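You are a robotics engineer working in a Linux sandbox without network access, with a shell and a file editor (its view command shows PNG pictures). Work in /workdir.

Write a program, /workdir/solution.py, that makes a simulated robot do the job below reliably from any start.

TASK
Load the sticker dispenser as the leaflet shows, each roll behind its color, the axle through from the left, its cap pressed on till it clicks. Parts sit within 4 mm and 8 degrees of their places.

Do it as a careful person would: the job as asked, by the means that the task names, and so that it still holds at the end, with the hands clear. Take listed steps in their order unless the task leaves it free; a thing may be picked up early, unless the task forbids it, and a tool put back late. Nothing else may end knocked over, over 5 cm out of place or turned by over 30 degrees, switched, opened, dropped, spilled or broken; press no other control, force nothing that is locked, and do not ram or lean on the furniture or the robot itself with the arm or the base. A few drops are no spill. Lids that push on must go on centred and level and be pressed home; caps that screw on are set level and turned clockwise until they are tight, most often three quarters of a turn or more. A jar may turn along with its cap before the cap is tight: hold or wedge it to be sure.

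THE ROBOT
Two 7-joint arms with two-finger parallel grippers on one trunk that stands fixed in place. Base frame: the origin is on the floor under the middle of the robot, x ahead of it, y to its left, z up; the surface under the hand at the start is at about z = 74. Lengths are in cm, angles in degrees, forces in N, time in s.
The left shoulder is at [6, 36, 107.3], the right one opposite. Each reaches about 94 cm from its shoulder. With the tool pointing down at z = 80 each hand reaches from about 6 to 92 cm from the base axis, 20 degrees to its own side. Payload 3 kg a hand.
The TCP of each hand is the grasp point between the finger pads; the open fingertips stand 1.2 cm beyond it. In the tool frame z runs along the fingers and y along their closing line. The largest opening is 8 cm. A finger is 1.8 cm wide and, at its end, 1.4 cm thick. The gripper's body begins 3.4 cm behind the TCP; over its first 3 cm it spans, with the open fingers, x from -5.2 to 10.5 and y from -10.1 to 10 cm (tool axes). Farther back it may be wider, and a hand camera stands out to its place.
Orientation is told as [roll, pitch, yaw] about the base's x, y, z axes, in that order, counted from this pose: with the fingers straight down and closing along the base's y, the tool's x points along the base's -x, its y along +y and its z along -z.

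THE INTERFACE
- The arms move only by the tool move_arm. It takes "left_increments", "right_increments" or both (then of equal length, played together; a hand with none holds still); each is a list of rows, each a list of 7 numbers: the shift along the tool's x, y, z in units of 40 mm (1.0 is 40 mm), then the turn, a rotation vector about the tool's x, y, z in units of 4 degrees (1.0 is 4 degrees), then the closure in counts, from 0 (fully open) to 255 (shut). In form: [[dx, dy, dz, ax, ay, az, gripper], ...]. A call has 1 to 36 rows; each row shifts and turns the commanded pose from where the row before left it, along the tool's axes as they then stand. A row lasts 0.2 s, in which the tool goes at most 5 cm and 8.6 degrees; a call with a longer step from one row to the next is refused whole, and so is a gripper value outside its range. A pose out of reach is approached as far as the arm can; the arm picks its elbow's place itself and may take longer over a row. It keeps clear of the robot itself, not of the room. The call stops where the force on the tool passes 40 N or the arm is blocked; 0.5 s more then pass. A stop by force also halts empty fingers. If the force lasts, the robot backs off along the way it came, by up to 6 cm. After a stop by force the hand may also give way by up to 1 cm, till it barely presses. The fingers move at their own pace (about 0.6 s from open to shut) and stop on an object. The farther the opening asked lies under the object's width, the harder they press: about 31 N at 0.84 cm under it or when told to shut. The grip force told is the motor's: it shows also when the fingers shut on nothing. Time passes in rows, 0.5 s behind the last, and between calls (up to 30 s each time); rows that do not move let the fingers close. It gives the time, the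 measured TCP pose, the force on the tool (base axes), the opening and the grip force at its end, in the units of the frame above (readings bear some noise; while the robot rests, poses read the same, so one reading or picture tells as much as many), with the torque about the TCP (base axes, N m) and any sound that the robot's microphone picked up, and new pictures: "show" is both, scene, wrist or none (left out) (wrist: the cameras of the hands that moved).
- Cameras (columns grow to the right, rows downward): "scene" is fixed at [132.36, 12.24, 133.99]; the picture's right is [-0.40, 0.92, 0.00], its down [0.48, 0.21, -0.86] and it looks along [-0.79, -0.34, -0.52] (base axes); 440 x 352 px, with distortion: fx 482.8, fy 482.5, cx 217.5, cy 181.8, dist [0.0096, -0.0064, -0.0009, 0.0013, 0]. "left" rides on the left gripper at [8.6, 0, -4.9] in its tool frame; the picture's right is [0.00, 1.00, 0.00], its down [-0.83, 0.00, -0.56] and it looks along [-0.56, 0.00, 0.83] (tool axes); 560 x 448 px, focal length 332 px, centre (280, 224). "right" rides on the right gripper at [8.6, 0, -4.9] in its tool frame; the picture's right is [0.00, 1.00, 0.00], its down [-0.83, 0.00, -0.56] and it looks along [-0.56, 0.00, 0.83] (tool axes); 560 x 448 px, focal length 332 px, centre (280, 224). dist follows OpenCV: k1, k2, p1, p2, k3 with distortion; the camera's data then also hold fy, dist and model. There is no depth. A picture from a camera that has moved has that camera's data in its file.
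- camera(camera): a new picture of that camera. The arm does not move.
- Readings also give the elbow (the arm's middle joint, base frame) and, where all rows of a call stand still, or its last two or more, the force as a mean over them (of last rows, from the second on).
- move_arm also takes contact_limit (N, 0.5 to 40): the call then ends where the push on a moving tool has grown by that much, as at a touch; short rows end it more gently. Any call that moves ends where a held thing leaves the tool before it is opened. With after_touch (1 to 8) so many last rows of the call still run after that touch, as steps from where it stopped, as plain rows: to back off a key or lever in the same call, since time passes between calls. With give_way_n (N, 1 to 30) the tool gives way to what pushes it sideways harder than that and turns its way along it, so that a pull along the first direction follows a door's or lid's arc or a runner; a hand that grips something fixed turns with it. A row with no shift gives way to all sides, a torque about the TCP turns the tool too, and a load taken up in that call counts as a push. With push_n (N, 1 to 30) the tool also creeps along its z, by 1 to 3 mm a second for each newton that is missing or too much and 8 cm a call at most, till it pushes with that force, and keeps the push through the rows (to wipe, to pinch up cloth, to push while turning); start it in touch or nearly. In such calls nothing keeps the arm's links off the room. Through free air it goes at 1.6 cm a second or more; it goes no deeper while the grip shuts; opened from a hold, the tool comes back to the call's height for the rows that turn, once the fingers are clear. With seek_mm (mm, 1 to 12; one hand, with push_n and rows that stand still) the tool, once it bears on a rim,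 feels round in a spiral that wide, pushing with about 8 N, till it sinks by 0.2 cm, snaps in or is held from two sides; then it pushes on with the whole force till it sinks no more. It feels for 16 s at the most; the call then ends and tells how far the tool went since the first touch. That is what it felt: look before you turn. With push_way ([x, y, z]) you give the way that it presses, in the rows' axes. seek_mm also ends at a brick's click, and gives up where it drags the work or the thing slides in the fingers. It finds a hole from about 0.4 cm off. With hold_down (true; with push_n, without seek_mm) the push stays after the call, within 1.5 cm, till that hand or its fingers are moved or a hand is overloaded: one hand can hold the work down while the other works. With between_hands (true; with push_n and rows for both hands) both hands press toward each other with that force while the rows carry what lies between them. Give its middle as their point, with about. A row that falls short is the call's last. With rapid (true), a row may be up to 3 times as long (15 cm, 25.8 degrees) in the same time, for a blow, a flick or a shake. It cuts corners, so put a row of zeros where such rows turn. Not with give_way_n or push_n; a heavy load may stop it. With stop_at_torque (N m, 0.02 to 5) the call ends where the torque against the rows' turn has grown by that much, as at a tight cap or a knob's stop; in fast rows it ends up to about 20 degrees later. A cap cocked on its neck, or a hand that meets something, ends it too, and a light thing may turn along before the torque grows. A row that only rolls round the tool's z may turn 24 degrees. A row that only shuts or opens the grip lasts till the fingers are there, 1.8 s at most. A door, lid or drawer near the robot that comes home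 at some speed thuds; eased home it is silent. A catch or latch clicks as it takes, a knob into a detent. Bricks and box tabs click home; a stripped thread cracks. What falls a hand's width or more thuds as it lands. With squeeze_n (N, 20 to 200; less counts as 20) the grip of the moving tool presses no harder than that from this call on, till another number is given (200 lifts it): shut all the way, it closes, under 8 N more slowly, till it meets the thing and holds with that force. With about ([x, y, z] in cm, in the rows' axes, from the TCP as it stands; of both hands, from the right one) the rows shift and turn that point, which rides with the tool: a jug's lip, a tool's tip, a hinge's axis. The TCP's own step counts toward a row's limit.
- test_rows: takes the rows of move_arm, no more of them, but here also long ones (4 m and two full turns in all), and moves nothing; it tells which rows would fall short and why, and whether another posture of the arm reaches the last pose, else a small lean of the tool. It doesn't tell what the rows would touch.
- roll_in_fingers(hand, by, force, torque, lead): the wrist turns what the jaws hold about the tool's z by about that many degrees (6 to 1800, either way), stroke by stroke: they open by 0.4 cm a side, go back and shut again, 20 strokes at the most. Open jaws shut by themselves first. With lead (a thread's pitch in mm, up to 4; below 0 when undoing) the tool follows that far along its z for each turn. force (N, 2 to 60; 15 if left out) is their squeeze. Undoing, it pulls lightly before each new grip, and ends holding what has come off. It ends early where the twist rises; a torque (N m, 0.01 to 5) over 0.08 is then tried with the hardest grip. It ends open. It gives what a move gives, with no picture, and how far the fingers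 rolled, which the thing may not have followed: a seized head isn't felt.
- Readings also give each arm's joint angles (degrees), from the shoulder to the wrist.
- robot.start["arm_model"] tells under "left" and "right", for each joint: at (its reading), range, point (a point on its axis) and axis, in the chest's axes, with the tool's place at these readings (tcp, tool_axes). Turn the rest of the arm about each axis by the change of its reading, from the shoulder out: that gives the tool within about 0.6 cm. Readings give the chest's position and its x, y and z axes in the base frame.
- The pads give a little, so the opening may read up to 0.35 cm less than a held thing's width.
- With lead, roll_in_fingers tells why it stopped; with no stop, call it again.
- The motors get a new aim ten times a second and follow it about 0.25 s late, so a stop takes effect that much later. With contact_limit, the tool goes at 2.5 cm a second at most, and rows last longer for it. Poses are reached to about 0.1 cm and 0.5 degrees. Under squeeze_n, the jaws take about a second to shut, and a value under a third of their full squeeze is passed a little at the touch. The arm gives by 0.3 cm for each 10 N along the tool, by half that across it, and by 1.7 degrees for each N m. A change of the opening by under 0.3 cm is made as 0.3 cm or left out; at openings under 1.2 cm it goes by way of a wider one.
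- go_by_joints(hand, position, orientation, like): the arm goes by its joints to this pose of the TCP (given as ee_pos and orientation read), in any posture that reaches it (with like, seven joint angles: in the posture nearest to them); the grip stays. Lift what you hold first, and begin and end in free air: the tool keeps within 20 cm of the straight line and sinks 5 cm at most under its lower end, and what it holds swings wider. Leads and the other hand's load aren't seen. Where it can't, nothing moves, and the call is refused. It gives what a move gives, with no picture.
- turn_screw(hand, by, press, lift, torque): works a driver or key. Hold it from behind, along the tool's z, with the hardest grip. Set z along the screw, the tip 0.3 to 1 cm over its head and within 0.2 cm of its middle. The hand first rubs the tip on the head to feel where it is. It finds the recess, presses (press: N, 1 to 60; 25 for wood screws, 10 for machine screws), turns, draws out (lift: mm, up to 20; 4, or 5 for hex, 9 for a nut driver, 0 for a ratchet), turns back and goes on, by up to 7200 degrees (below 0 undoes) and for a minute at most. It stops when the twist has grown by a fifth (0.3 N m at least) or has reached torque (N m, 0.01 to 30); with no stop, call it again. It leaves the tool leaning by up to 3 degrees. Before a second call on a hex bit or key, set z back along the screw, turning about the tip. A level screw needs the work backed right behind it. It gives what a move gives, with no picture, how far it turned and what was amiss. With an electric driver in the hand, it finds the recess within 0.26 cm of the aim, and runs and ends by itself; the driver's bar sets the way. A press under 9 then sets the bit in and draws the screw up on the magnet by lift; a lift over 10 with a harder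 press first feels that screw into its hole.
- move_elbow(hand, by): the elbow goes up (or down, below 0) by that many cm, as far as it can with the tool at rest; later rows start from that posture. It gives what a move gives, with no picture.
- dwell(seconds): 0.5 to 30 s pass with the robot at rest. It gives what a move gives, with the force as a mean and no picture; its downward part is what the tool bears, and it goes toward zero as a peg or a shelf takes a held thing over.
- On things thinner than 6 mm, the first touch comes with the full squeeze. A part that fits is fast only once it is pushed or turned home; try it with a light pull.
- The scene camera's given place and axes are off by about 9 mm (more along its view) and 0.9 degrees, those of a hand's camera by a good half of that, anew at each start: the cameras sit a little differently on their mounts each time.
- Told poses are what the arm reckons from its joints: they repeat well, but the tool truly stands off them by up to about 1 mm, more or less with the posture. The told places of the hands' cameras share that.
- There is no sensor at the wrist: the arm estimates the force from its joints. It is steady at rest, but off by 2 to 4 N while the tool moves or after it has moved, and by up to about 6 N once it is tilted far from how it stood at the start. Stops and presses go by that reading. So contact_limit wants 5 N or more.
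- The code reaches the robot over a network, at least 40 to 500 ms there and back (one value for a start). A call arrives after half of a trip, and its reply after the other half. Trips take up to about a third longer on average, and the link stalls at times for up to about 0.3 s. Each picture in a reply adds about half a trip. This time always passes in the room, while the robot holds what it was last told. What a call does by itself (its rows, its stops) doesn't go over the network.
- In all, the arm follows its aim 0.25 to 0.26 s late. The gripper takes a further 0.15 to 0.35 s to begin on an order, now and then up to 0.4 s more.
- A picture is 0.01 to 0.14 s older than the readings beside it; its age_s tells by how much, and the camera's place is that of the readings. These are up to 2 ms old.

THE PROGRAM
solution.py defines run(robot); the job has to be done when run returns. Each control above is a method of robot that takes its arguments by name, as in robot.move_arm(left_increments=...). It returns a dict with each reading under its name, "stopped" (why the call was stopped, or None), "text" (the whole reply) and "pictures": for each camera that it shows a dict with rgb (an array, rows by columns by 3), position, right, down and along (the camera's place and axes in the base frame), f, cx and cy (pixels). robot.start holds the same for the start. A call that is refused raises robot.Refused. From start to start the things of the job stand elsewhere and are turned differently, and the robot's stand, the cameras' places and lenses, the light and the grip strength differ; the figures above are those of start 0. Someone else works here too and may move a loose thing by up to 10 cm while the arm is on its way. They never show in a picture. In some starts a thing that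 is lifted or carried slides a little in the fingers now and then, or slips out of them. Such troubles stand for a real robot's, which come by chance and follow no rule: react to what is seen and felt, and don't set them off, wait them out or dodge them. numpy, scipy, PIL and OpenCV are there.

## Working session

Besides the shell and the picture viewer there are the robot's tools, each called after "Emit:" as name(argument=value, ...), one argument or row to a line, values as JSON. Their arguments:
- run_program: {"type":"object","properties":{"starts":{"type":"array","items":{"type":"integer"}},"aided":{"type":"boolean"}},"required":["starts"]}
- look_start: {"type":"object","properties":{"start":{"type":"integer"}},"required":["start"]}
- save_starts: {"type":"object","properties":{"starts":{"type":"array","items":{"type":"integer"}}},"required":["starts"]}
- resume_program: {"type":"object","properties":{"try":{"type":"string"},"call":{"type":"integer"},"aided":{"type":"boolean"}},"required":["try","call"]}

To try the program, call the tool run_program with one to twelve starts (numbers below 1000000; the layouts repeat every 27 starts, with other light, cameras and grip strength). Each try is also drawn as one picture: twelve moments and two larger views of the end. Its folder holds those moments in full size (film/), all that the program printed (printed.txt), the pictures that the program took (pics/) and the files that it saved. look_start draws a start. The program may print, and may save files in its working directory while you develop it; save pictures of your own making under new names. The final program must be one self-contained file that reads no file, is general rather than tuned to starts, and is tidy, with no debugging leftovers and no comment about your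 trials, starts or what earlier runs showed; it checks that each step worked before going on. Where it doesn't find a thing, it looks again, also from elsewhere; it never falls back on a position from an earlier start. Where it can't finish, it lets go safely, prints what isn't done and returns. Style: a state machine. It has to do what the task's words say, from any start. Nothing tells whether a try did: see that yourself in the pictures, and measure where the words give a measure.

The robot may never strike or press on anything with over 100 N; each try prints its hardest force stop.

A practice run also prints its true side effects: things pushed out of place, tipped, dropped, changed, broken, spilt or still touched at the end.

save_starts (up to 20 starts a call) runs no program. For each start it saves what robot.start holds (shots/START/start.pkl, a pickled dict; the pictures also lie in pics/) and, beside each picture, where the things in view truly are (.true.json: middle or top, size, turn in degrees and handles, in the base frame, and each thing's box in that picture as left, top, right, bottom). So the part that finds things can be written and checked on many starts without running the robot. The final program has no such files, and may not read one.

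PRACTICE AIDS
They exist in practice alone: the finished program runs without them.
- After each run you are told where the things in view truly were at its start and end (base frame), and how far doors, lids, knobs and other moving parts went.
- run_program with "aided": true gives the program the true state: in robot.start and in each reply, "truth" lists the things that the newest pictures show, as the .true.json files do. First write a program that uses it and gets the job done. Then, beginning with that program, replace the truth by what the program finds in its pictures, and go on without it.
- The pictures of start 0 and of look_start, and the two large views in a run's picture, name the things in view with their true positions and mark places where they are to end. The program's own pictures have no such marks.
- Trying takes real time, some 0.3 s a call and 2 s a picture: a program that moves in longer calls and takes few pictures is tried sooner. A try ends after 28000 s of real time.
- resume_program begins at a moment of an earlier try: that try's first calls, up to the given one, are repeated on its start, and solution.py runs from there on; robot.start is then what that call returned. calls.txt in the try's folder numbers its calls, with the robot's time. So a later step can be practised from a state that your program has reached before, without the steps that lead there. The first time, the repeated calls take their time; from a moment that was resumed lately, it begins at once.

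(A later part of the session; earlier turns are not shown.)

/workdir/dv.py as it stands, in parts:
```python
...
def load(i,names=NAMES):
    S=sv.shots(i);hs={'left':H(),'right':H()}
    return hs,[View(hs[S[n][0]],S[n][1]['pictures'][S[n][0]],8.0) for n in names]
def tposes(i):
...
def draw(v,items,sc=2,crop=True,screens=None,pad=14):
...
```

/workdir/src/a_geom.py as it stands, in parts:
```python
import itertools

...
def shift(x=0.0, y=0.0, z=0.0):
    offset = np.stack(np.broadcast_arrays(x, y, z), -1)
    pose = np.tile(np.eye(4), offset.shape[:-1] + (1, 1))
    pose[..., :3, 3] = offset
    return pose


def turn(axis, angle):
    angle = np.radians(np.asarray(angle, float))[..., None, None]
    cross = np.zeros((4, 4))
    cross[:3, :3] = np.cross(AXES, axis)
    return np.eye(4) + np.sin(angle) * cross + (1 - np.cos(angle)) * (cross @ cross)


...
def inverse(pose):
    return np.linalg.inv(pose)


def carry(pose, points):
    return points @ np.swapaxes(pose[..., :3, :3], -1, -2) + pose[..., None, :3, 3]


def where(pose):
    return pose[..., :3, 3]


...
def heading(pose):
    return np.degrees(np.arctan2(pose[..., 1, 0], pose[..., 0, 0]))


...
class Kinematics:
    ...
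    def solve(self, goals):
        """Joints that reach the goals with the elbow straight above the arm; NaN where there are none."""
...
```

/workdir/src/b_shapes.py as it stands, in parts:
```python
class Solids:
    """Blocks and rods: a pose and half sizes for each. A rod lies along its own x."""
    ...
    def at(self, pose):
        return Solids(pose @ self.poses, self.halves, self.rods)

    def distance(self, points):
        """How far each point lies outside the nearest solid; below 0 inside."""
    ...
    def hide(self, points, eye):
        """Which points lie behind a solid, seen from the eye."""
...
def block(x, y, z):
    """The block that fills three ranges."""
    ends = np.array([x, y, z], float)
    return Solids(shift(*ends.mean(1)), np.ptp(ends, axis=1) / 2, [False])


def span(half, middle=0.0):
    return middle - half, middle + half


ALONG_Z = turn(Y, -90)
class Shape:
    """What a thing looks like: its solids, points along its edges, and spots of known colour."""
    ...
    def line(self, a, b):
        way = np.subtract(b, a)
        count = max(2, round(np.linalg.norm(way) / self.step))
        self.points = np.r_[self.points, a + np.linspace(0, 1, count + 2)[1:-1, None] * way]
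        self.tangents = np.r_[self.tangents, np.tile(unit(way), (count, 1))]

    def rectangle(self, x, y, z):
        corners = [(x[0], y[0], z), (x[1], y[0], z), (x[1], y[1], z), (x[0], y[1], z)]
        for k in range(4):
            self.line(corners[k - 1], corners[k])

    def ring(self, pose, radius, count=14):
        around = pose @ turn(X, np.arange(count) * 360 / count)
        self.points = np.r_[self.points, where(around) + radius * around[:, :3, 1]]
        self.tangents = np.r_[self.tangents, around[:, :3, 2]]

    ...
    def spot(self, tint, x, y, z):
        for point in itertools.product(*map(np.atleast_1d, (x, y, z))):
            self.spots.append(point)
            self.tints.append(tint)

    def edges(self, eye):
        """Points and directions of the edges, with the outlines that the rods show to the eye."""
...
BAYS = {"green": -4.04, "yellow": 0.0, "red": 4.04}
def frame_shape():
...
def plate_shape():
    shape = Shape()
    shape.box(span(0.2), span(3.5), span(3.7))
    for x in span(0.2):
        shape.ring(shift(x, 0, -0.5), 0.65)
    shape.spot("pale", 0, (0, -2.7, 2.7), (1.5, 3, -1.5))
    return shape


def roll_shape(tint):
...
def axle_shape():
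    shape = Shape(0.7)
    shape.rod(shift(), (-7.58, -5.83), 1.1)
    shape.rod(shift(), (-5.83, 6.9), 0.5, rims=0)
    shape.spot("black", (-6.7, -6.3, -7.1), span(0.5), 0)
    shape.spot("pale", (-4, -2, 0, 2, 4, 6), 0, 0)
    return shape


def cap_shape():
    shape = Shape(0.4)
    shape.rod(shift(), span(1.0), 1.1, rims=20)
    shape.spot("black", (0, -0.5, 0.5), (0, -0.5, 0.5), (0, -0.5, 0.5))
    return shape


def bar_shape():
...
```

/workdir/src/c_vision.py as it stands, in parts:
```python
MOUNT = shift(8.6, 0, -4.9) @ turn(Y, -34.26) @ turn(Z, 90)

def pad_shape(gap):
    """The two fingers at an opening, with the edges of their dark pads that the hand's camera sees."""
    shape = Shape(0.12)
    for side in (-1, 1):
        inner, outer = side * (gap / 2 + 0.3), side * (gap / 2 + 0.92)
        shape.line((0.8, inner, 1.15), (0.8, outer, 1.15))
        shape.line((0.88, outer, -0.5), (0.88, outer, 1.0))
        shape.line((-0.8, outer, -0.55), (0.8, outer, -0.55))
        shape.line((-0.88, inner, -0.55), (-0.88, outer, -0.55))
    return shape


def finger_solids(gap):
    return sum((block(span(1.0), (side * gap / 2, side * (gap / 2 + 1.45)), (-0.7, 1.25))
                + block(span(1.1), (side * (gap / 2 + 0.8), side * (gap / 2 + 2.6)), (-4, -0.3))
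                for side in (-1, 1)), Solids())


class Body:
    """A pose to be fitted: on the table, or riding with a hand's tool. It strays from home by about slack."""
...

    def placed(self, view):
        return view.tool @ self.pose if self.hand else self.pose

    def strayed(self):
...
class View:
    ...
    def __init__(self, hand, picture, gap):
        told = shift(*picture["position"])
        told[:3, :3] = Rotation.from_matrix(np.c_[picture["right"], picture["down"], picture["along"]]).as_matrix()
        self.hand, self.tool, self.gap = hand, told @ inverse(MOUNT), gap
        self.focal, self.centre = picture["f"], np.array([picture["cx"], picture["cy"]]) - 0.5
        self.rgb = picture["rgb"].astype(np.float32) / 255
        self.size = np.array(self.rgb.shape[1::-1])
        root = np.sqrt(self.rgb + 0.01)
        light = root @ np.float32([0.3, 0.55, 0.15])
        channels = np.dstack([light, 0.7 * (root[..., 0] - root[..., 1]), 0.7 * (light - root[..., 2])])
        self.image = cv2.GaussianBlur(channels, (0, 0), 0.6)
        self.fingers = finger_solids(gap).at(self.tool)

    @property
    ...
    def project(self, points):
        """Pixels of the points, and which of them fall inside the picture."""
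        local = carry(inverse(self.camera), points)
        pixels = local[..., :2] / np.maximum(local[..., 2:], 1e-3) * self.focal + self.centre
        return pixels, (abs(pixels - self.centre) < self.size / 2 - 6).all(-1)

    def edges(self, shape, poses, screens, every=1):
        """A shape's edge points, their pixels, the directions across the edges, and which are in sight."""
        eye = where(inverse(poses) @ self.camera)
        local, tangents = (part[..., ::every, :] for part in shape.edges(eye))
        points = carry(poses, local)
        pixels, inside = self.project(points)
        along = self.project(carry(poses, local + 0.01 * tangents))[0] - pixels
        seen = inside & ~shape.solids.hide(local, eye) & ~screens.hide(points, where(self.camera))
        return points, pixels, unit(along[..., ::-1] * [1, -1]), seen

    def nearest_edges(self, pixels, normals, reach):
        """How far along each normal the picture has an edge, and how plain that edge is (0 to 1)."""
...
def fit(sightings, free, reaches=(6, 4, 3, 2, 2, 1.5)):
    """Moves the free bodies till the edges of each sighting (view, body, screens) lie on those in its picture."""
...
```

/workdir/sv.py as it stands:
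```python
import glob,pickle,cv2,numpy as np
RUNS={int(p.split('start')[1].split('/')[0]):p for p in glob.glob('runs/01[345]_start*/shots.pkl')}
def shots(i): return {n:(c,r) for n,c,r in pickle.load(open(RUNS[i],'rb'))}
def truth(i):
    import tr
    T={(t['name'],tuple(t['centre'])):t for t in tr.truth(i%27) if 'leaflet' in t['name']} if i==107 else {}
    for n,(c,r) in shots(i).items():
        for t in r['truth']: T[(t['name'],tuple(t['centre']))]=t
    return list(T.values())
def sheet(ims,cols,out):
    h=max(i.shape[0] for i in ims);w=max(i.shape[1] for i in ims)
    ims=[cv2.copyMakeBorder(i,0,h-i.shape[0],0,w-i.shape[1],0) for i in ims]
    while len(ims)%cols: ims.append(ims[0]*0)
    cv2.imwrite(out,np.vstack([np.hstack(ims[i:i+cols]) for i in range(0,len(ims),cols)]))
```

View /workdir/v/a.png

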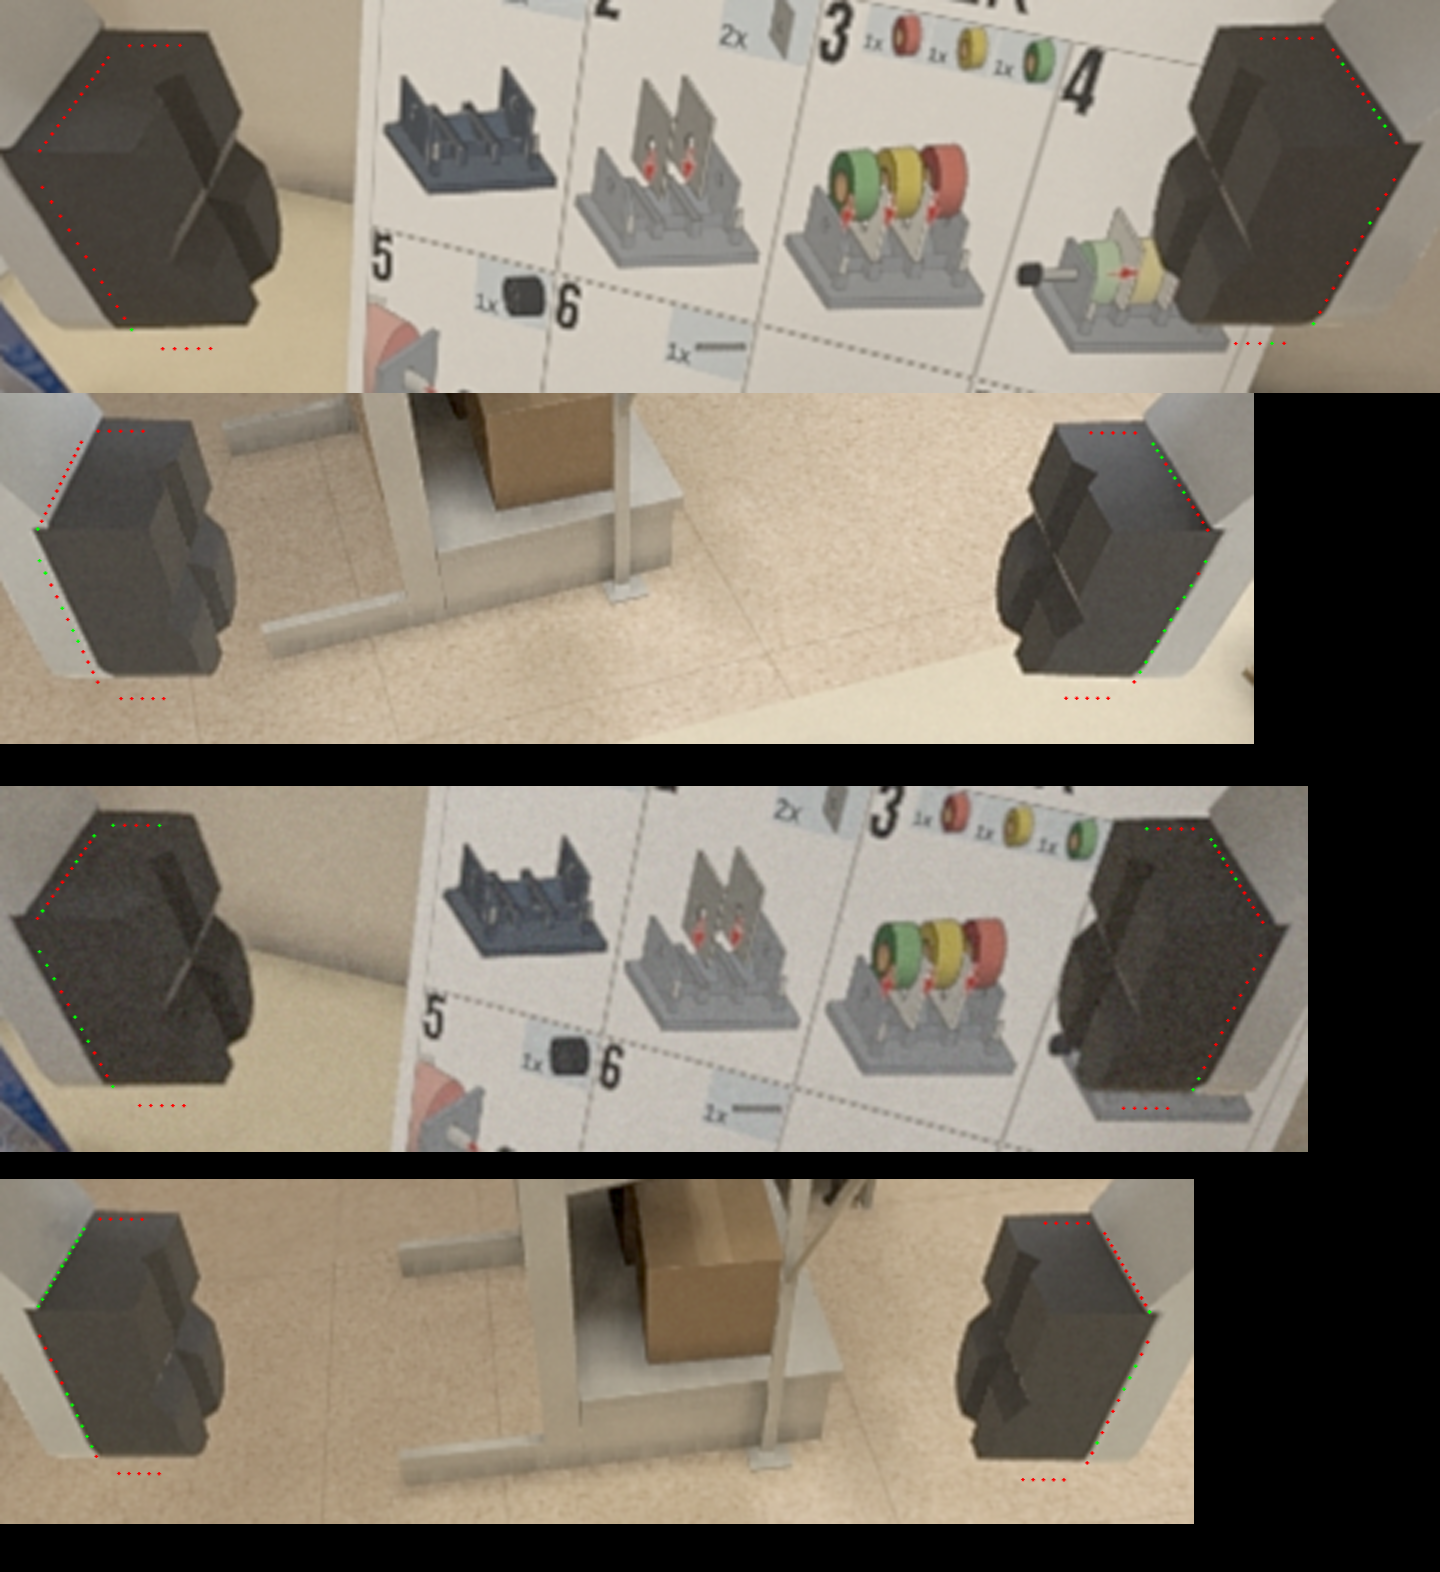

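```bash
cd /workdir; cat >> dv.py <<'E'
def dims(build,p0,obs,reaches,fixed=(),sig=.05):
    """obs: (view,pose,screens)"""
    p=dict(p0);keys=[k for k in p if k not in fixed]
    for reach in reaches:
        sh=build(p);ds=[build({**p,k:p[k]+1e-5}) for k in keys];J=[];R=[];W=[]
        for v,pose,scr in obs:
            pts,px,nr,seen=v.edges(sh,pose,scr)
            if seen.sum()<4: continue
            off,w=v.nearest_edges(px[seen],nr[seen],reach);eye=where(inverse(pose)@v.camera)
            J.append(np.stack([((v.project(carry(pose,d.edges(eye)[0]))[0]-px)*nr).sum(1)[seen]/1e-5 if len(d.edges(eye)[0])==len(px) else 0*off for d in ds],1));R.append(off);W.append(w)
        J,R,W=map(np.concatenate,(J,R,W));e=R
        for _ in range(5):
            w=W/(1+(e/(.3*reach))**2);x=np.linalg.solve(J.T*w@J+np.eye(len(keys))/sig**2,J.T@(w*R));e=R-J@x
        for k,d in zip(keys,x): p[k]+=d
    print('res %.2f'%np.median(abs(e[W>0])),{k:round(float(v),3) for k,v in p.items()})
    return p
SH={'frame':frame_shape(),'plate0':plate_shape(),'plate1':plate_shape(),'axle':axle_shape(),'cap':cap_shape(),'bar':bar_shape(),**{c:roll_shape(c) for c in BAYS}}
def everything(name='cal1.pkl'):
    cal=pickle.load(open(name,'rb'));D={}
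    for i in cal:
        hs,V=load(i)
        for h in hs: hs[h].mount.pose=cal[i][0][h]
        D[i]=(hs,V,cal[i][1])
    return D
def others(P,n,v): return sum((SH[m].solids.at(P[m]) for m in SH if m!=n),v.fingers)
E
cat > t4.py <<'E'
from dv import *
D=everything()
def pads(p,gap=8):
    s=Shape(.12)
    for side in (-1,1):
        y=lambda d:side*(gap/2+d)
        s.line((p['tx'],y(.25),p['tz']),(p['tx'],y(.9),p['tz']))
        s.line((p['sx'],y(p['y1']),-.55),(p['sx'],y(p['y2']),.9))
        s.line((.85,y(p['y3']),p['uz']),(-.85,y(p['y4']),p['uz']))
        s.line((p['bx'],y(.25),p['bz']),(p['bx'],y(.85),p['bz']))
    return s
obs=[(v,v.tool,Solids()) for i in D for v in D[i][1][::2]]
p=dims(pads,dict(tx=.8,tz=1.0,sx=.88,y1=.95,y2=.93,y3=.92,y4=.9,uz=-.62,bx=-.88,bz=-.7),obs,(8,6,4,3,3,3),fixed=('sx','uz','tx','bx'))
p=dims(pads,p,obs,(3,3,3,3),sig=.1)
def leaf(p):
    s=Shape(1.5);a=np.radians(p['lean']);P=lambda x,h:(x,p['y0']+h*np.sin(a),p['z0']+h*np.cos(a))
    W=p['w'];Hh=p['h']
    for x in (-W,W): s.line(P(x,0),P(x,Hh))
    for h in (0,Hh): s.line(P(-W,h),P(W,h))
    return s
L=[(v,tposes(i)['leaflet'],others(D[i][2],'',v)) for i in D if i!=107 for v in D[i][1]]
pickle.dump(p,open('pads.pkl','wb'))
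ims=[]
for lean in (25,):
  for k in (4,5,8,11):
    v,pose,scr=L[k]
    ims.append(draw(v,[(leaf(dict(lean=lean,y0=0,z0=.1,w=21,h=26.5/np.cos(np.radians(lean)))),pose,scr)],1.5,False))
sheet(ims,2,'v/a.png')
E
OMP_NUM_THREADS=1 python t4.py
```

```text
res 1.00 {'tx': 0.8, 'tz': 0.88, 'sx': 0.88, 'y1': 0.904, 'y2': 0.882, 'y3': 0.888, 'y4': 0.878, 'uz': -0.62, 'bx': -0.88, 'bz': -0.684}
res 1.00 {'tx': 0.599, 'tz': 1.027, 'sx': 0.9, 'y1': 0.892, 'y2': 0.869, 'y3': 0.768, 'y4': 0.761, 'uz': -0.728, 'bx': -0.72, 'bz': -0.758}
```

View /workdir/v/a.png

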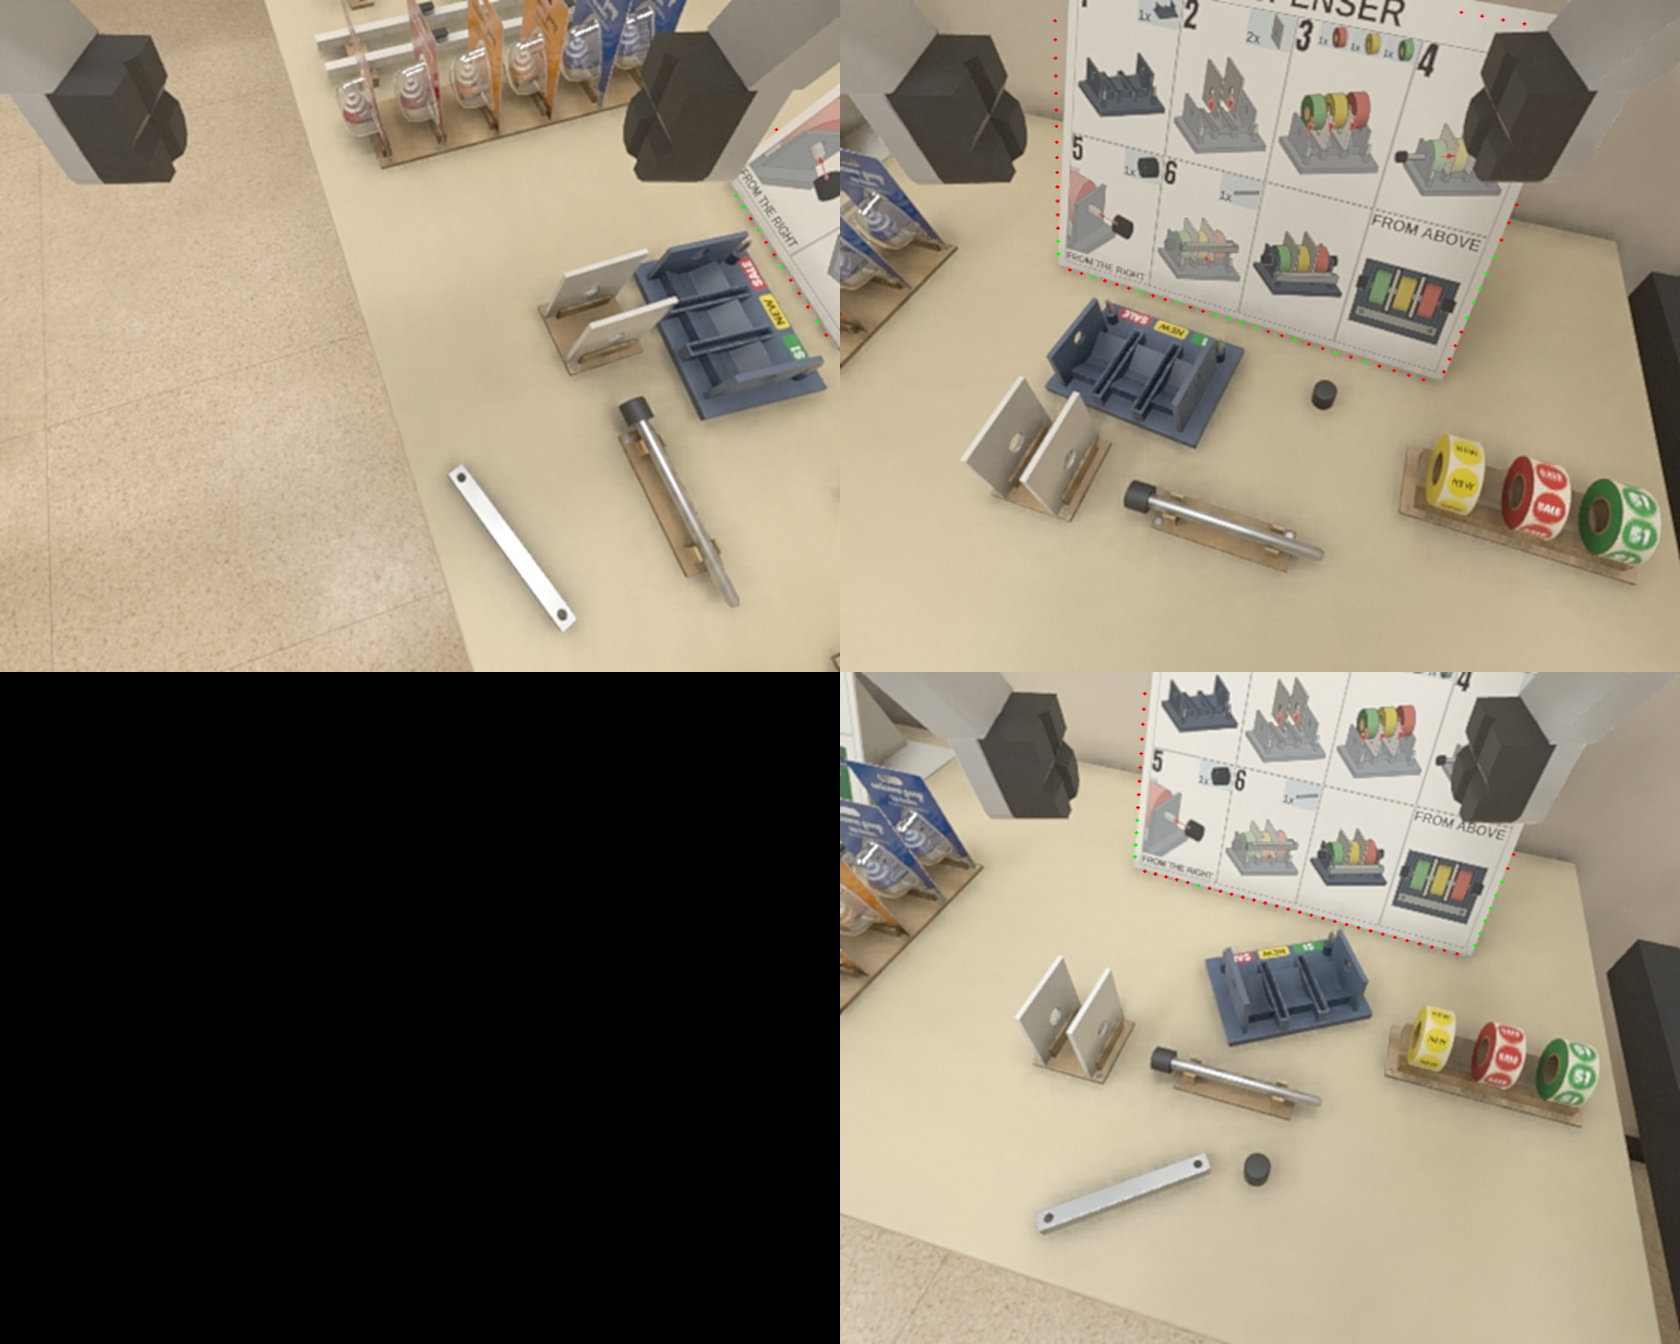

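```bash
cd /workdir; cat > t5.py <<'E'
from dv import *
D=everything()
def leaf(p):
    s=Shape(1.5);a=np.radians(p['lean']);P=lambda x,h:(x,p['y0']+h*np.sin(a),p['z0']+h*np.cos(a))
    W=p['w'];Hh=p['h']
    for x in (-W,W,-p['g'],0,p['g']): s.line(P(x,1),P(x,25))
    for h in (0,Hh,p['h1'],p['h2']): s.line(P(-W,h),P(W,h))
    return s
p=dict(lean=30,y0=0,z0=.4,w=21,h=30,g=10.1,h1=13.5,h2=26)
L=[]
for i in list(D)[:14]:
    if i==107: continue
    b=Body(leaf(p),tposes(i)['leaflet'],[.1,.1,.01,.01,.01,.5]);S=[(v,b,others(D[i][2],'',v)) for v in D[i][1]]
    fit(S,[b],(6,4,3));L+=[(v,b.pose,s) for v,_,s in S]
p=dims(leaf,p,L,(8,6,4,3,3,2),sig=.3)
ims=[draw(v,[(leaf(p),pose,scr)],1.5,False) for v,pose,scr in (L[5],L[12])]
obs=lambda ns:[(v,D[i][2][n],others(D[i][2],n,v)) for i in list(D)[::2] for v in D[i][1] for n in ns]
def roll(p):
    s=Shape();s.rod(shift(),span(p['w']),p['r'],rims=28)
    for x in span(p['w']): s.ring(shift(x),p['c'])
    return s
dims(roll,dict(w=1.25,r=2.8,c=1.25),obs(BAYS),(2,2,2))
def cap(p):
    s=Shape(.4);s.rod(shift(),span(1.0),p['r'],rims=0);s.ring(shift(p['t']),p['rt'],20);s.ring(shift(-1),p['rb'],20);s.solids=Solids(shift(),(.95,1.05,1.05),[True]);return s
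dims(cap,dict(r=1.1,t=1.,rt=1.1,rb=1.1),obs(['cap']),(2,2,2))
def axle(p):
    s=Shape(.7);s.rod(shift(),(p['a'],p['b']),p['R']);s.rod(shift(),(-5.83,6.9),p['r'],rims=0);return s
dims(axle,dict(a=-7.58,b=-5.83,R=1.1,r=.5),obs(['axle']),(2,2,2))
def bar(p):
    s=Shape(.7);s.box(span(p['l']),span(p['w']),span(p['h']))
    for x, z in itertools.product(span(p['x']), span(p['h'])): s.ring(shift(x, 0, z) @ ALONG_Z, p['r'], 10)
    return s
dims(bar,dict(l=6.6,w=.7,h=.7,x=5.8,r=.35),obs(['bar']),(2,2,2))
def plate(p):
    s=Shape();s.box(span(p['t']),span(p['w']),(-3.7,p['h']))
    for x in span(p['t']): s.ring(shift(x,0,p['z']),p['r'])
    return s
dims(plate,dict(t=.2,w=3.5,h=3.7,z=-.5,r=.65),obs(['plate0','plate1']),(2,2,2))
sheet(ims,2,'v/a.png')
for n in SH: print(n,np.mean([D[i][2][n][2,3]-D[i][2]['frame'][2,3] for i in D]).round(3),end=' ')
E
OMP_NUM_THREADS=1 python t5.py
```

```text
res 0.28 {'lean': 30.056, 'y0': -0.026, 'z0': 0.446, 'w': 21.045, 'h': 30.13, 'g': 10.107, 'h1': 13.723, 'h2': 25.839}
res 0.30 {'w': 1.252, 'r': 2.792, 'c': 1.258}
res 0.28 {'r': 1.06, 't': 0.945, 'rt': 1.036, 'rb': 1.039}
res 0.27 {'a': -7.563, 'b': -5.881, 'R': 1.037, 'r': 0.506}
res 0.17 {'l': 6.579, 'w': 0.681, 'h': 0.666, 'x': 5.756, 'r': 0.297}
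res 0.19 {'t': 0.213, 'w': 3.498, 'h': 3.7, 'z': -0.519, 'r': 0.798}
frame 0.0 plate0 4.351 plate1 4.349 axle 2.348 cap 1.052 bar 0.727 green 3.738 yellow 3.753 red 3.743 
```

View /workdir/v/a.png

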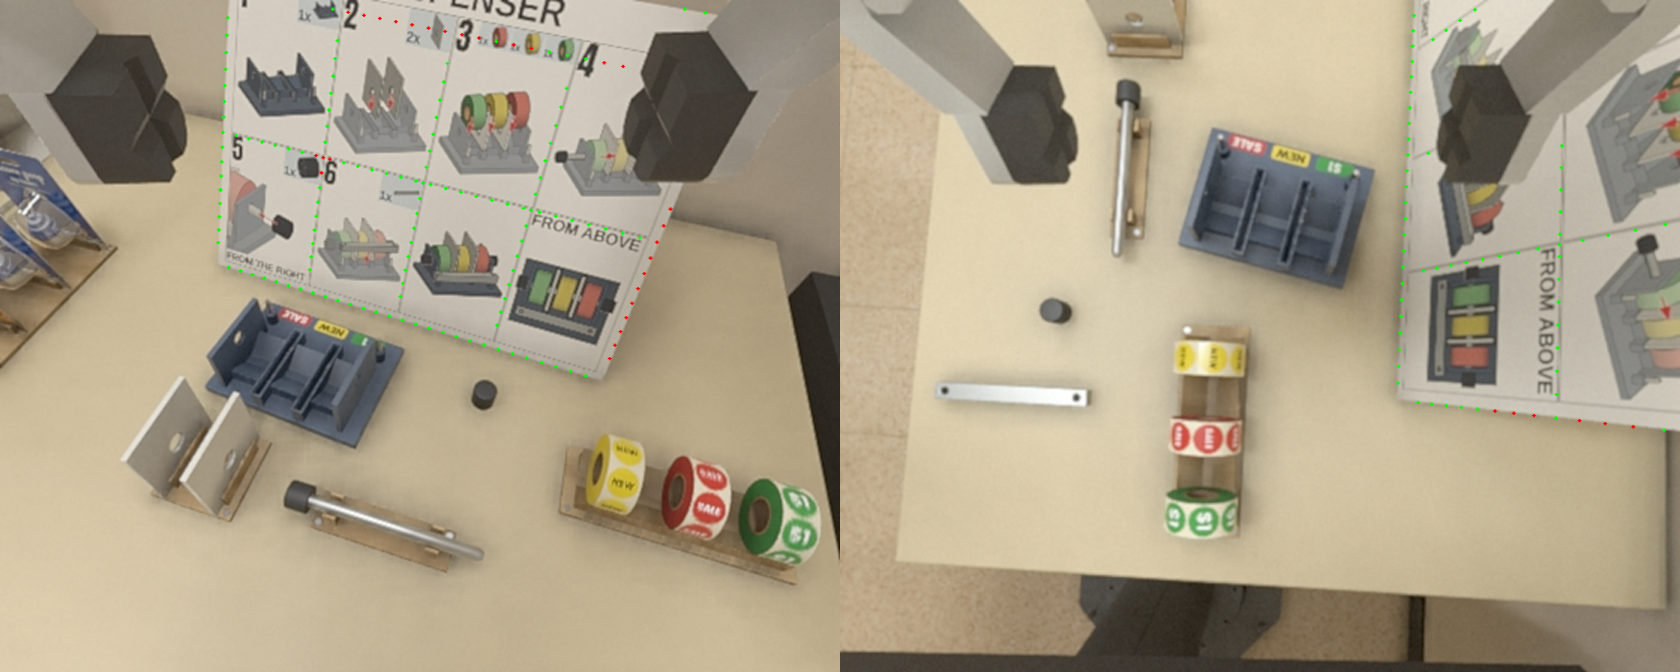

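```bash
cd /workdir; cat > t6.py <<'E'
from dv import *
D=everything()
obs=lambda ns:[(v,D[i][2][n],others(D[i][2],n,v)) for i in list(D)[::2] for v in D[i][1] for n in ns]
def cap(p):
    s=Shape(.4);s.rod(shift(),span(1.0),p['r'],rims=0);s.ring(shift(p['t']),p['rt'],20);s.ring(shift(-1),p['rb'],20);s.solids=Solids(shift(),(.95,1.05,1.05),[True]);return s
def base(p):
    s=Shape(.5);s.rectangle(span(p['L']),span(p['W']),1.18);s.solids=SH['frame'].solids;return s
for g in (.5,1,1.5,2.2):
    for i in D:
        for v in D[i][1]:
            root=v.rgb**g;light = root @ np.float32([0.3, 0.55, 0.15])
            v.image=cv2.GaussianBlur(np.dstack([light, 0.7 * (root[..., 0] - root[..., 1]), 0.7 * (light - root[..., 2])]), (0, 0), 0.6)
    print(g);dims(cap,dict(r=1.1,t=1.,rt=1.1,rb=1.1),obs(['cap']),(2,2,2));dims(base,dict(L=7.5,W=5.5),obs(['frame']),(2,2,2))
E
OMP_NUM_THREADS=1 python t6.py
```

```text
0.5
res 0.28 {'r': 1.06, 't': 0.945, 'rt': 1.036, 'rb': 1.038}
res 0.20 {'L': 7.498, 'W': 5.496}
1
res 0.27 {'r': 1.069, 't': 0.962, 'rt': 1.037, 'rb': 1.052}
res 0.19 {'L': 7.501, 'W': 5.5}
1.5
res 0.28 {'r': 1.077, 't': 0.96, 'rt': 1.046, 'rb': 1.064}
res 0.18 {'L': 7.505, 'W': 5.504}
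2.2
res 0.24 {'r': 1.087, 't': 0.82, 'rt': 1.093, 'rb': 1.077}
res 0.19 {'L': 7.51, 'W': 5.51}
```

```bash
cd /workdir; cat > t7.py <<'E'
from dv import *
D=everything()
def feat(rgb): 
    l=np.log(rgb+.02);return np.stack([l[...,0]-l[...,1],l[...,2]-l[...,1],l[...,1]],-1)
S={};tabs=[]
for i in D:
  hs,V,P=D[i];Lf=tposes(i)['leaflet']
  for h in hs.values():
    vs=[v for v in V if v.hand is h];got={}
    def take(k,v,pts,scr):
        px,ins=v.project(pts);ok=ins&~scr.hide(pts,where(v.camera));px=np.round(px[ok]).astype(int)
        got.setdefault(k,[]).append(feat(cv2.blur(v.rgb,(3,3))[px[:,1],px[:,0]]))
    for v in vs:
        for n in SH:
            sp=np.array(SH[n].spots);tn=np.array(SH[n].tints)
            for t in set(tn): take(n[:5]+':'+t,v,carry(P[n],sp[tn==t]),others(P,n if t!='table' else '',v))
        g=np.array([(x,hh*.5,.45+hh*.866) for x in (-20,-11,-9,-1,1,9,11,20) for hh in (1.5,12,15)]);take('leaf',v,carry(Lf,g),others(P,'',v))
        g=np.array([(x,y,0) for x in np.arange(-20,25,3) for y in np.arange(-12,-2,3)]);take('tablefar',v,carry(shift(0,0,-2.3)@P['axle'],g),others(P,'',v)+block((-40,40),(-9,-8),(0,1)))
        g=np.array([(x,y,0) for x in np.arange(-20,25,3) for y in np.arange(-32,-22,3)]);take('floor',v,carry(shift(0,0,-2.3)@P['axle'],g),others(P,'',v))
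    got={k:np.concatenate(x) for k,x in got.items()}
    tab=np.median(np.r_[got['frame:table'],got['tablefar']],0);med=np.median(np.concatenate([feat(v.rgb[::4,::4]).reshape(-1,3) for v in vs]),0);tabs.append(np.r_[tab,med-tab])
    for k,x in got.items(): S.setdefault(k,[]).append(x-tab)
print(np.percentile(tabs,[0,10,50,90,100],axis=0))
for k in sorted(S):
    x=np.concatenate(S[k]);print(k.ljust(13),len(x),*[np.percentile(x[:,j],[3,15,50,85,97]) for j in range(3)])
E
OMP_NUM_THREADS=1 python t7.py
```

```text
[[ 0.01 -0.3  -0.68  0.   -0.01 -0.31]
 [ 0.07 -0.26 -0.48  0.   -0.01 -0.17]
 [ 0.09 -0.22 -0.38  0.01 -0.   -0.1 ]
 [ 0.13 -0.17 -0.24  0.01  0.01 -0.06]
 [ 0.19 -0.12 -0.03  0.04  0.01 -0.03]]
axle:black    927 [-0.1  -0.09 -0.07 -0.04 -0.01] [0.07 0.12 0.18 0.2  0.22] [-1.65 -1.44 -1.17 -0.97 -0.87]
axle:pale     934 [-0.11 -0.1  -0.08 -0.06 -0.03] [0.11 0.15 0.18 0.21 0.24] [-0.31 -0.17  0.06  0.21  0.28]
bar:pale      876 [-0.11 -0.11 -0.1  -0.07 -0.03] [0.11 0.17 0.2  0.22 0.23] [-0.35 -0.09  0.12  0.3   0.39]
bar:table     747 [-0.01 -0.01 -0.    0.    0.01] [-0.03 -0.01  0.    0.02  0.03] [-0.24 -0.14 -0.06  0.03  0.11]
cap:black     3626 [-0.1  -0.09 -0.08 -0.06  0.  ] [0.02 0.16 0.2  0.21 0.23] [-1.54 -1.17 -0.98 -0.84 -0.75]
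floor         4772 [0.01 0.02 0.04 0.06 0.08] [-0.07 -0.05 -0.    0.04  0.07] [-0.39 -0.22 -0.09  0.02  0.09]
frame:blue    1187 [-0.27 -0.24 -0.2  -0.16 -0.14] [0.29 0.32 0.37 0.42 0.45] [-1.26 -1.09 -0.91 -0.73 -0.61]
frame:green   268 [-0.99 -0.93 -0.84 -0.68 -0.14] [-0.58 -0.56 -0.49 -0.34  0.17] [-0.65 -0.42 -0.29 -0.21 -0.15]
frame:red     255 [0.1  0.18 0.31 0.46 0.63] [0.15 0.16 0.18 0.2  0.23] [-0.81 -0.6  -0.33 -0.12 -0.01]
frame:table   992 [-0.01 -0.    0.    0.01  0.04] [-0.07 -0.04 -0.01  0.    0.03] [-0.38 -0.21 -0.08  0.01  0.07]
frame:yellow  263 [-0.01  0.02  0.04  0.05  0.06] [-1.14 -0.99 -0.86 -0.64 -0.5 ] [-0.58 -0.45 -0.26 -0.1  -0.01]
green:green   2663 [-0.83 -0.71 -0.31 -0.09  0.17] [-0.61 -0.52 -0.19  0.02  0.1 ] [-1.41 -0.92 -0.24  0.07  0.2 ]
leaf          1412 [-0.1  -0.06 -0.05 -0.04 -0.01] [0.1  0.11 0.13 0.16 0.19] [-1.34 -0.23 -0.03  0.12  0.2 ]
plate:pale    2096 [-0.06 -0.04 -0.01  0.    0.02] [-0.01  0.01  0.05  0.11  0.14] [-0.63 -0.49 -0.35 -0.21 -0.06]
red:red       2861 [-0.01  0.13  0.46  1.01  1.19] [-0.14 -0.05  0.05  0.14  0.19] [-1.71 -1.33 -0.63 -0.08  0.15]
tablefar      7400 [-0.01 -0.01 -0.    0.01  0.02] [-0.03 -0.01  0.    0.01  0.02] [-0.24 -0.08  0.01  0.08  0.15]
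yello:yellow  3053 [-0.06 -0.02  0.03  0.06  0.16] [-1.46 -1.21 -0.65 -0.1   0.07] [-0.77 -0.24  0.    0.15  0.29]
```

```bash
cd /workdir; python - <<'E'
s=open('src/c_vision.py').read()
s=s.replace('''    shape = Shape(0.12)
    for side in (-1, 1):
        inner, outer = side * (gap / 2 + 0.3), side * (gap / 2 + 0.92)
        shape.line((0.8, inner, 1.15), (0.8, outer, 1.15))
        shape.line((0.88, outer, -0.5), (0.88, outer, 1.0))
        shape.line((-0.8, outer, -0.55), (0.8, outer, -0.55))
        shape.line((-0.88, inner, -0.55), (-0.88, outer, -0.55))
    return shape
''','''    shape = Shape(0.12)
    for side in (1, -1):
        for a, b in (((0.6, 0.25, 1.027), (0.6, 0.8, 1.027)), ((0.9, 0.892, -0.55), (0.9, 0.869, 0.8)),
                     ((0.85, 0.768, -0.728), (-0.65, 0.761, -0.728)), ((-0.72, 0.25, -0.758), (-0.72, 0.7, -0.758))):
            shape.line(*((np.array([a, b]) + [0, gap / 2, 0]) * [1, side, 1]))
        shape.spot("black", (0.7, -0.5), side * (gap / 2 + np.array([0.1, 0.6])), (-0.55, 0.75))
    return shape
''')
s=s.replace('''

def pad_shape''','''# Colours as log(red / green), log(blue / green) and log(green), counted from the table's: middle and spread.
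TINTS = {"table": ((0, 0, 0), (0.03, 0.05, 0.4)), "black": ((-0.07, 0.17, -1.4), (0.08, 0.12, 0.55)),
         "blue": ((-0.21, 0.38, -0.9), (0.08, 0.12, 0.45)), "pale": ((-0.08, 0.17, 0.1), (0.06, 0.07, 0.5)),
         "grey": ((-0.02, 0.08, -0.3), (0.05, 0.08, 0.25)), "green": ((-0.7, -0.45, -0.5), (0.35, 0.35, 1)),
         "red": ((0.8, 0.1, -0.9), (0.4, 0.25, 1)), "yellow": ((0.03, -1.0, 0), (0.12, 0.45, 1))}
DIRECTIONS = 8


def pad_shape''')
s=s.replace('''    def placed(self, view):
        return view.tool @ self.pose if self.hand else self.pose
''','''    def placed(self, view, poses=None):
        poses = self.pose if poses is None else poses
        return view.tool @ poses if self.hand else poses
''')
s=s.replace('''        self.fingers = finger_solids(gap).at(self.tool)
''','''        logs = np.log(cv2.blur(self.rgb, (3, 3)) + 0.02)
        self.colours = np.dstack([logs[..., 0] - logs[..., 1], logs[..., 2] - logs[..., 1], logs[..., 1]])
        self.fingers = finger_solids(gap).at(self.tool)
''')
s=s.replace('''    def edges(self, shape''','''    def read(self, layers, pixels):
        columns, rows = np.moveaxis(np.clip(np.rint(pixels), 0, self.size - 1).astype(int), -1, 0)
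        return layers[rows, columns]

    def tinted(self, tint):
        """How well each pixel goes with a colour, from 0 to 1."""
        middle, spread = np.float32(TINTS[tint])
        return np.exp(-0.5 * (((self.colours - self.hand.table_colour - middle) / spread) ** 2).sum(-1))

    @functools.cached_property
    def lines(self):
        """For each pixel and direction, how plainly an edge across that direction runs nearby."""
        dx, dy = (cv2.Sobel(self.image, -1, *order, scale=1 / 8) for order in ((1, 0), (0, 1)))
        power = (dx ** 2 + dy ** 2).sum(-1) + 1e-9
        layers = []
        for angle in np.arange(DIRECTIONS, dtype=np.float32) * np.pi / DIRECTIONS:
            share = ((dx * np.cos(angle) + dy * np.sin(angle)) ** 2).sum(-1) / power
            layer = cv2.blur(share ** 8 * power / (power + 0.012 ** 2), (3, 3))
            layers.append(cv2.GaussianBlur(cv2.dilate(layer, np.ones((3, 3))), (0, 0), 1.5))
        return np.dstack(layers) - 0.7 * np.mean(layers, 0)[..., None]

    def edges(self, shape''')
s+='''

def colour_marks(body, poses, views):
    """For each pose, how well the pictures show the body's colours where they should be."""
    total, count = 0, 0
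    spots, tints = np.array(body.shape.spots), np.array(body.shape.tints)
    for view, tint in itertools.product(views, set(tints)):
        pixels, inside = view.project(carry(body.placed(view, poses), spots[tints == tint]))
        total = total + (view.read(view.tinted(tint), pixels) * inside).sum(-1)
        count = count + inside.sum(-1)
    return total / (count + 0.3 * len(spots))


def edge_marks(body, poses, views):
    """For each pose, how well the pictures show the body's edges where they should be."""
    total, count = 0, 0
    for view in views:
        screens = Solids() if body.shape is PADS else view.fingers
        _, pixels, normals, seen = view.edges(body.shape, body.placed(view, poses), screens,
                                              1 + len(body.shape.points) // 150)
        direction = np.rint(np.arctan2(normals[..., 1], normals[..., 0]) / np.pi * DIRECTIONS).astype(int)
        marks = np.take_along_axis(view.read(view.lines, pixels), direction[..., None] % DIRECTIONS, -1)[..., 0]
        total, count = total + (marks * seen).sum(-1), count + seen.sum(-1)
    return total / (count + 0.15 * seen.shape[-1])


def best_of(body, poses, views, screens, tries=3, reaches=(6, 4, 3, 2, 2, 1.5)):
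    """Gives the body the best of many poses, fitted to the edges. Returns a mark for it, from 0 to 1."""
    colour = colour_marks(body, poses, views)
    likely = np.argsort(-colour)[:1200]
    poses = poses[likely]
    marks = edge_marks(body, poses, views) + 0.5 * colour[likely]
    spots, results = carry(poses, np.array(body.shape.spots)), []
    for _ in range(tries):
        best = marks.argmax()
        marks[np.linalg.norm(spots[:, :, None] - spots[best], axis=-1).min(-1).max(-1) < 0.6] = -1
        body.pose = body.home = poses[best]
        fit([(view, body, screens if body.shape is PADS else screens + view.fingers) for view in views], [body], reaches)
        results.append((body.support * min(1, colour_marks(body, body.pose, views) / 0.35), body.pose, body.home))
    mark, body.pose, body.home = max(results, key=lambda result: result[0])
    return mark


def grid(*ranges):
    return np.stack(np.meshgrid(*ranges, indexing="ij"), -1).reshape(-1, len(ranges))


def resting_poses(shape, rest, spots, views, screens, step):
    """Poses worth a closer look for a shape that rests on the table at one of the spots."""
    places = spots + where(rest)
    total, count = 0, 0.3
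    for view in views:
        pixels, inside = view.project(places)
        seen = inside & ~(screens + view.fingers).hide(places, where(view.camera))
        total = total + seen * view.read(cv2.dilate(view.tinted(shape.tints[0]), np.ones((7, 7))), pixels)
        count = count + seen
    marks = total / count * (screens.distance(places) > 0.8)
    likely = np.argsort(-marks)[:np.clip((marks > 0.6 * marks.max()).sum(), 1, 1500)]
    count = int(2 * np.pi * np.linalg.norm(shape.points, axis=1).mean() / step)
    return (shift(*spots[likely].T)[:, None] @ turn(Z, np.arange(count) * 360 / count) @ rest).reshape(-1, 4, 4)


PADS = pad_shape(8)
'''
s=s.replace('''    for reach in reaches:
        slopes''','''    for body in free:
        body.support = 0.0
    for reach in reaches:
        slopes''')
open('src/c_vision.py','w').write(s)
s=open('src/a_geom.py').read().replace('import itertools','import functools\nimport itertools');open('src/a_geom.py','w').write(s)
s=open('src/b_shapes.py').read()
s=s.replace('shape.spot("pale", 0, (0, -2.7, 2.7), (1.5, 3, -1.5))','shape.spot("grey", 0, (0, -2.7, 2.7), (1.2, 2.6))\n    shape.spot("pale", 0, (0, -1.5, 1.5, -3, 3), 3.65)')
s=s.replace('''    shape.spot("black", (-6.7, -6.3, -7.1), span(0.5), 0)
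    shape.spot("pale", (-4, -2, 0, 2, 4, 6), 0, 0)
''','''    shape.spot("pale", (-4, -2, 0, 2, 4, 6), 0, 0)
    shape.spot("black", (-6.7, -6.3, -7.1), span(0.5), 0)
''')
s+='''

def leaflet_shape():
    """The leaflet, from the middle of its foot; it leans back toward +y."""
    shape, board = Shape(1.5), shift(0, 0, 0.45) @ turn(X, 60)
    for x in (-21, -10.1, 0, 10.1, 21):
        shape.line(*carry(board, np.array([(x, 1, 0), (x, 25, 0)])))
    for y in (0, 13.7, 30.1):
        shape.line(*carry(board, np.array([(-21, y, 0), (21, y, 0)])))
    for point in carry(board, grid((-20, -11, 0, 11, 20), (1.2, 12.5, 27), [0])):
        shape.spot("pale", *point)
    shape.spot("table", (-19, -10, 0, 10, 19), -1.5, 0)
    shape.spot("table", span(23), (-1, 1, 3), 0)
    shape.solids = block(span(21), (0, 30.1), (-0.5, 0)).at(board)
    return shape
'''
open('src/b_shapes.py','w').write(s)
E
cat > t8.py <<'E'
from dv import *
import sys
cal=pickle.load(open('cal1.pkl','rb'));SH['leaflet']=leaflet_shape()
REST={'frame':shift(),'leaflet':shift(),'plate0':shift(0,0,4.3),'plate1':shift(0,0,4.3),'axle':shift(0,0,2.28),'cap':shift(0,0,1)@ALONG_Z,'bar':shift(0,0,.7),**{c:shift(0,0,3.7) for c in BAYS}}
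out={}
for i in map(int,sys.argv[1:]):
    t0=time.time();hs,V=load(i);T=tposes(i);pads={};mk=[]
    for k,h in hs.items():
        vs=[v for v in V if v.hand is h]
        h.table_colour=np.median([v.colours[::4,::4] for v in vs],axis=(0,1,2))
        b=Body(PADS,shift(),[.5]*3+[.01]*3,h)
        off=grid(np.arange(-1.4,1.41,.08),np.arange(-1.4,1.41,.08),np.arange(-2.6,2.61,.15))@MOUNT[:3,:3].T
        mk.append(best_of(b,shift(*off.T),vs,Solids(),1));h.mount.pose=inverse(b.pose)@MOUNT
        pads[h]=Body(PADS,shift(),[1]*6,h)
    t1=time.time()
    spots=grid(np.arange(20,112,.6),np.arange(-55,45,.6),[74.1]);B={}
    scr=lambda n:sum((B[m].shape.solids.at(B[m].pose) for m in B if m!=n),Solids())
    def calibrate(reaches):
        S=[(v,pads[v.hand],Solids()) for v in V]+[(v,B[n],scr(n)+v.fingers) for v in V for n in B if n!='leaflet']
        fit(S,[h.mount for h in hs.values()]+[B[n] for n in B if n!='leaflet'],reaches)
    for n in ['frame','leaflet','green','red','yellow','axle','cap','bar','plate0','plate1']:
        b=Body(SH[n],shift(),[2,2,.5 if n=='frame' else .1,.1,.1,20])
        mk.append(best_of(b,resting_poses(b.shape,REST[n],spots,V,scr(n),.6),V,scr(n)));B[n]=b
        if n=='frame':
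            calibrate((10,8,6,4,3,2,2));spots[:,2]=b.pose[2,3]
            ring=carry(b.pose,grid(np.arange(-14,15),np.arange(-12,13),[0]))
            for h in hs.values():
                c=[]
                for v in V:
                    if v.hand is h:
                        px,ins=v.project(ring);c.append(v.read(v.colours,px)[ins&~(scr('')+v.fingers).hide(ring,where(v.camera))])
                h.table_colour=np.median(np.concatenate(c),0)
    calibrate((3,2,2,1.5))
    if np.linalg.norm(where(B['plate0'].pose)-where(T['plate0']))>3: T['plate0'],T['plate1']=T['plate1'],T['plate0']
    err=[np.linalg.norm(where(B[n].pose)-where(T[n])) for n in B];ye=[(heading(B[n].pose)-heading(T[n])+90)%180-90 if n not in('frame','axle') else (heading(B[n].pose)-heading(T[n])+180)%360-180 for n in B if n!='cap']
    print(i,'mk',(100*np.array(mk)).astype(int),'err',(100*np.array(err)).astype(int),'yaw',np.round(ye).astype(int),'pad %.2f'%min(p.support for p in pads.values()),'%.0f %.0f'%(t1-t0,time.time()-t1),flush=True)
    pickle.dump(({h:hs[h].mount.pose for h in hs},{n:b.pose for n,b in B.items()},{h:hs[h].table_colour for h in hs}),open(f'v/cal_{i}.pkl','wb'))
E
export OMP_NUM_THREADS=1; python t8.py 100 101 102 > v/o1 & python t8.py 107 112 125 > v/o2; wait; cat v/o1 v/o2
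```

```text
Traceback (most recent call last):
  File "/workdir/t8.py", line 23, in <module>
    mk.append(best_of(b,resting_poses(b.shape,REST[n],spots,V,scr(n),.6),V,scr(n)));B[n]=b
              ~~~~~~~^^^^^^^^^^^^^^^^^^^^^^^^^^^^^^^^^^^^^^^^^^^^^^^^^^^^^^^^^^^^^
  File "<string>", line 196, in best_of
  File "<string>", line 183, in edge_marks
  File "<string>", line 109, in edges
  File "<string>", line 32, in hide
ValueError: operands could not be broadcast together with shapes (3,1) (3,1200,141) 
Traceback (most recent call last):
  File "/workdir/t8.py", line 23, in <module>
    mk.append(best_of(b,resting_poses(b.shape,REST[n],spots,V,scr(n),.6),V,scr(n)));B[n]=b
              ~~~~~~~^^^^^^^^^^^^^^^^^^^^^^^^^^^^^^^^^^^^^^^^^^^^^^^^^^^^^^^^^^^^^
  File "<string>", line 196, in best_of
  File "<string>", line 183, in edge_marks
  File "<string>", line 109, in edges
  File "<string>", line 32, in hide
ValueError: operands could not be broadcast together with shapes (3,1) (3,1200,141) 
```

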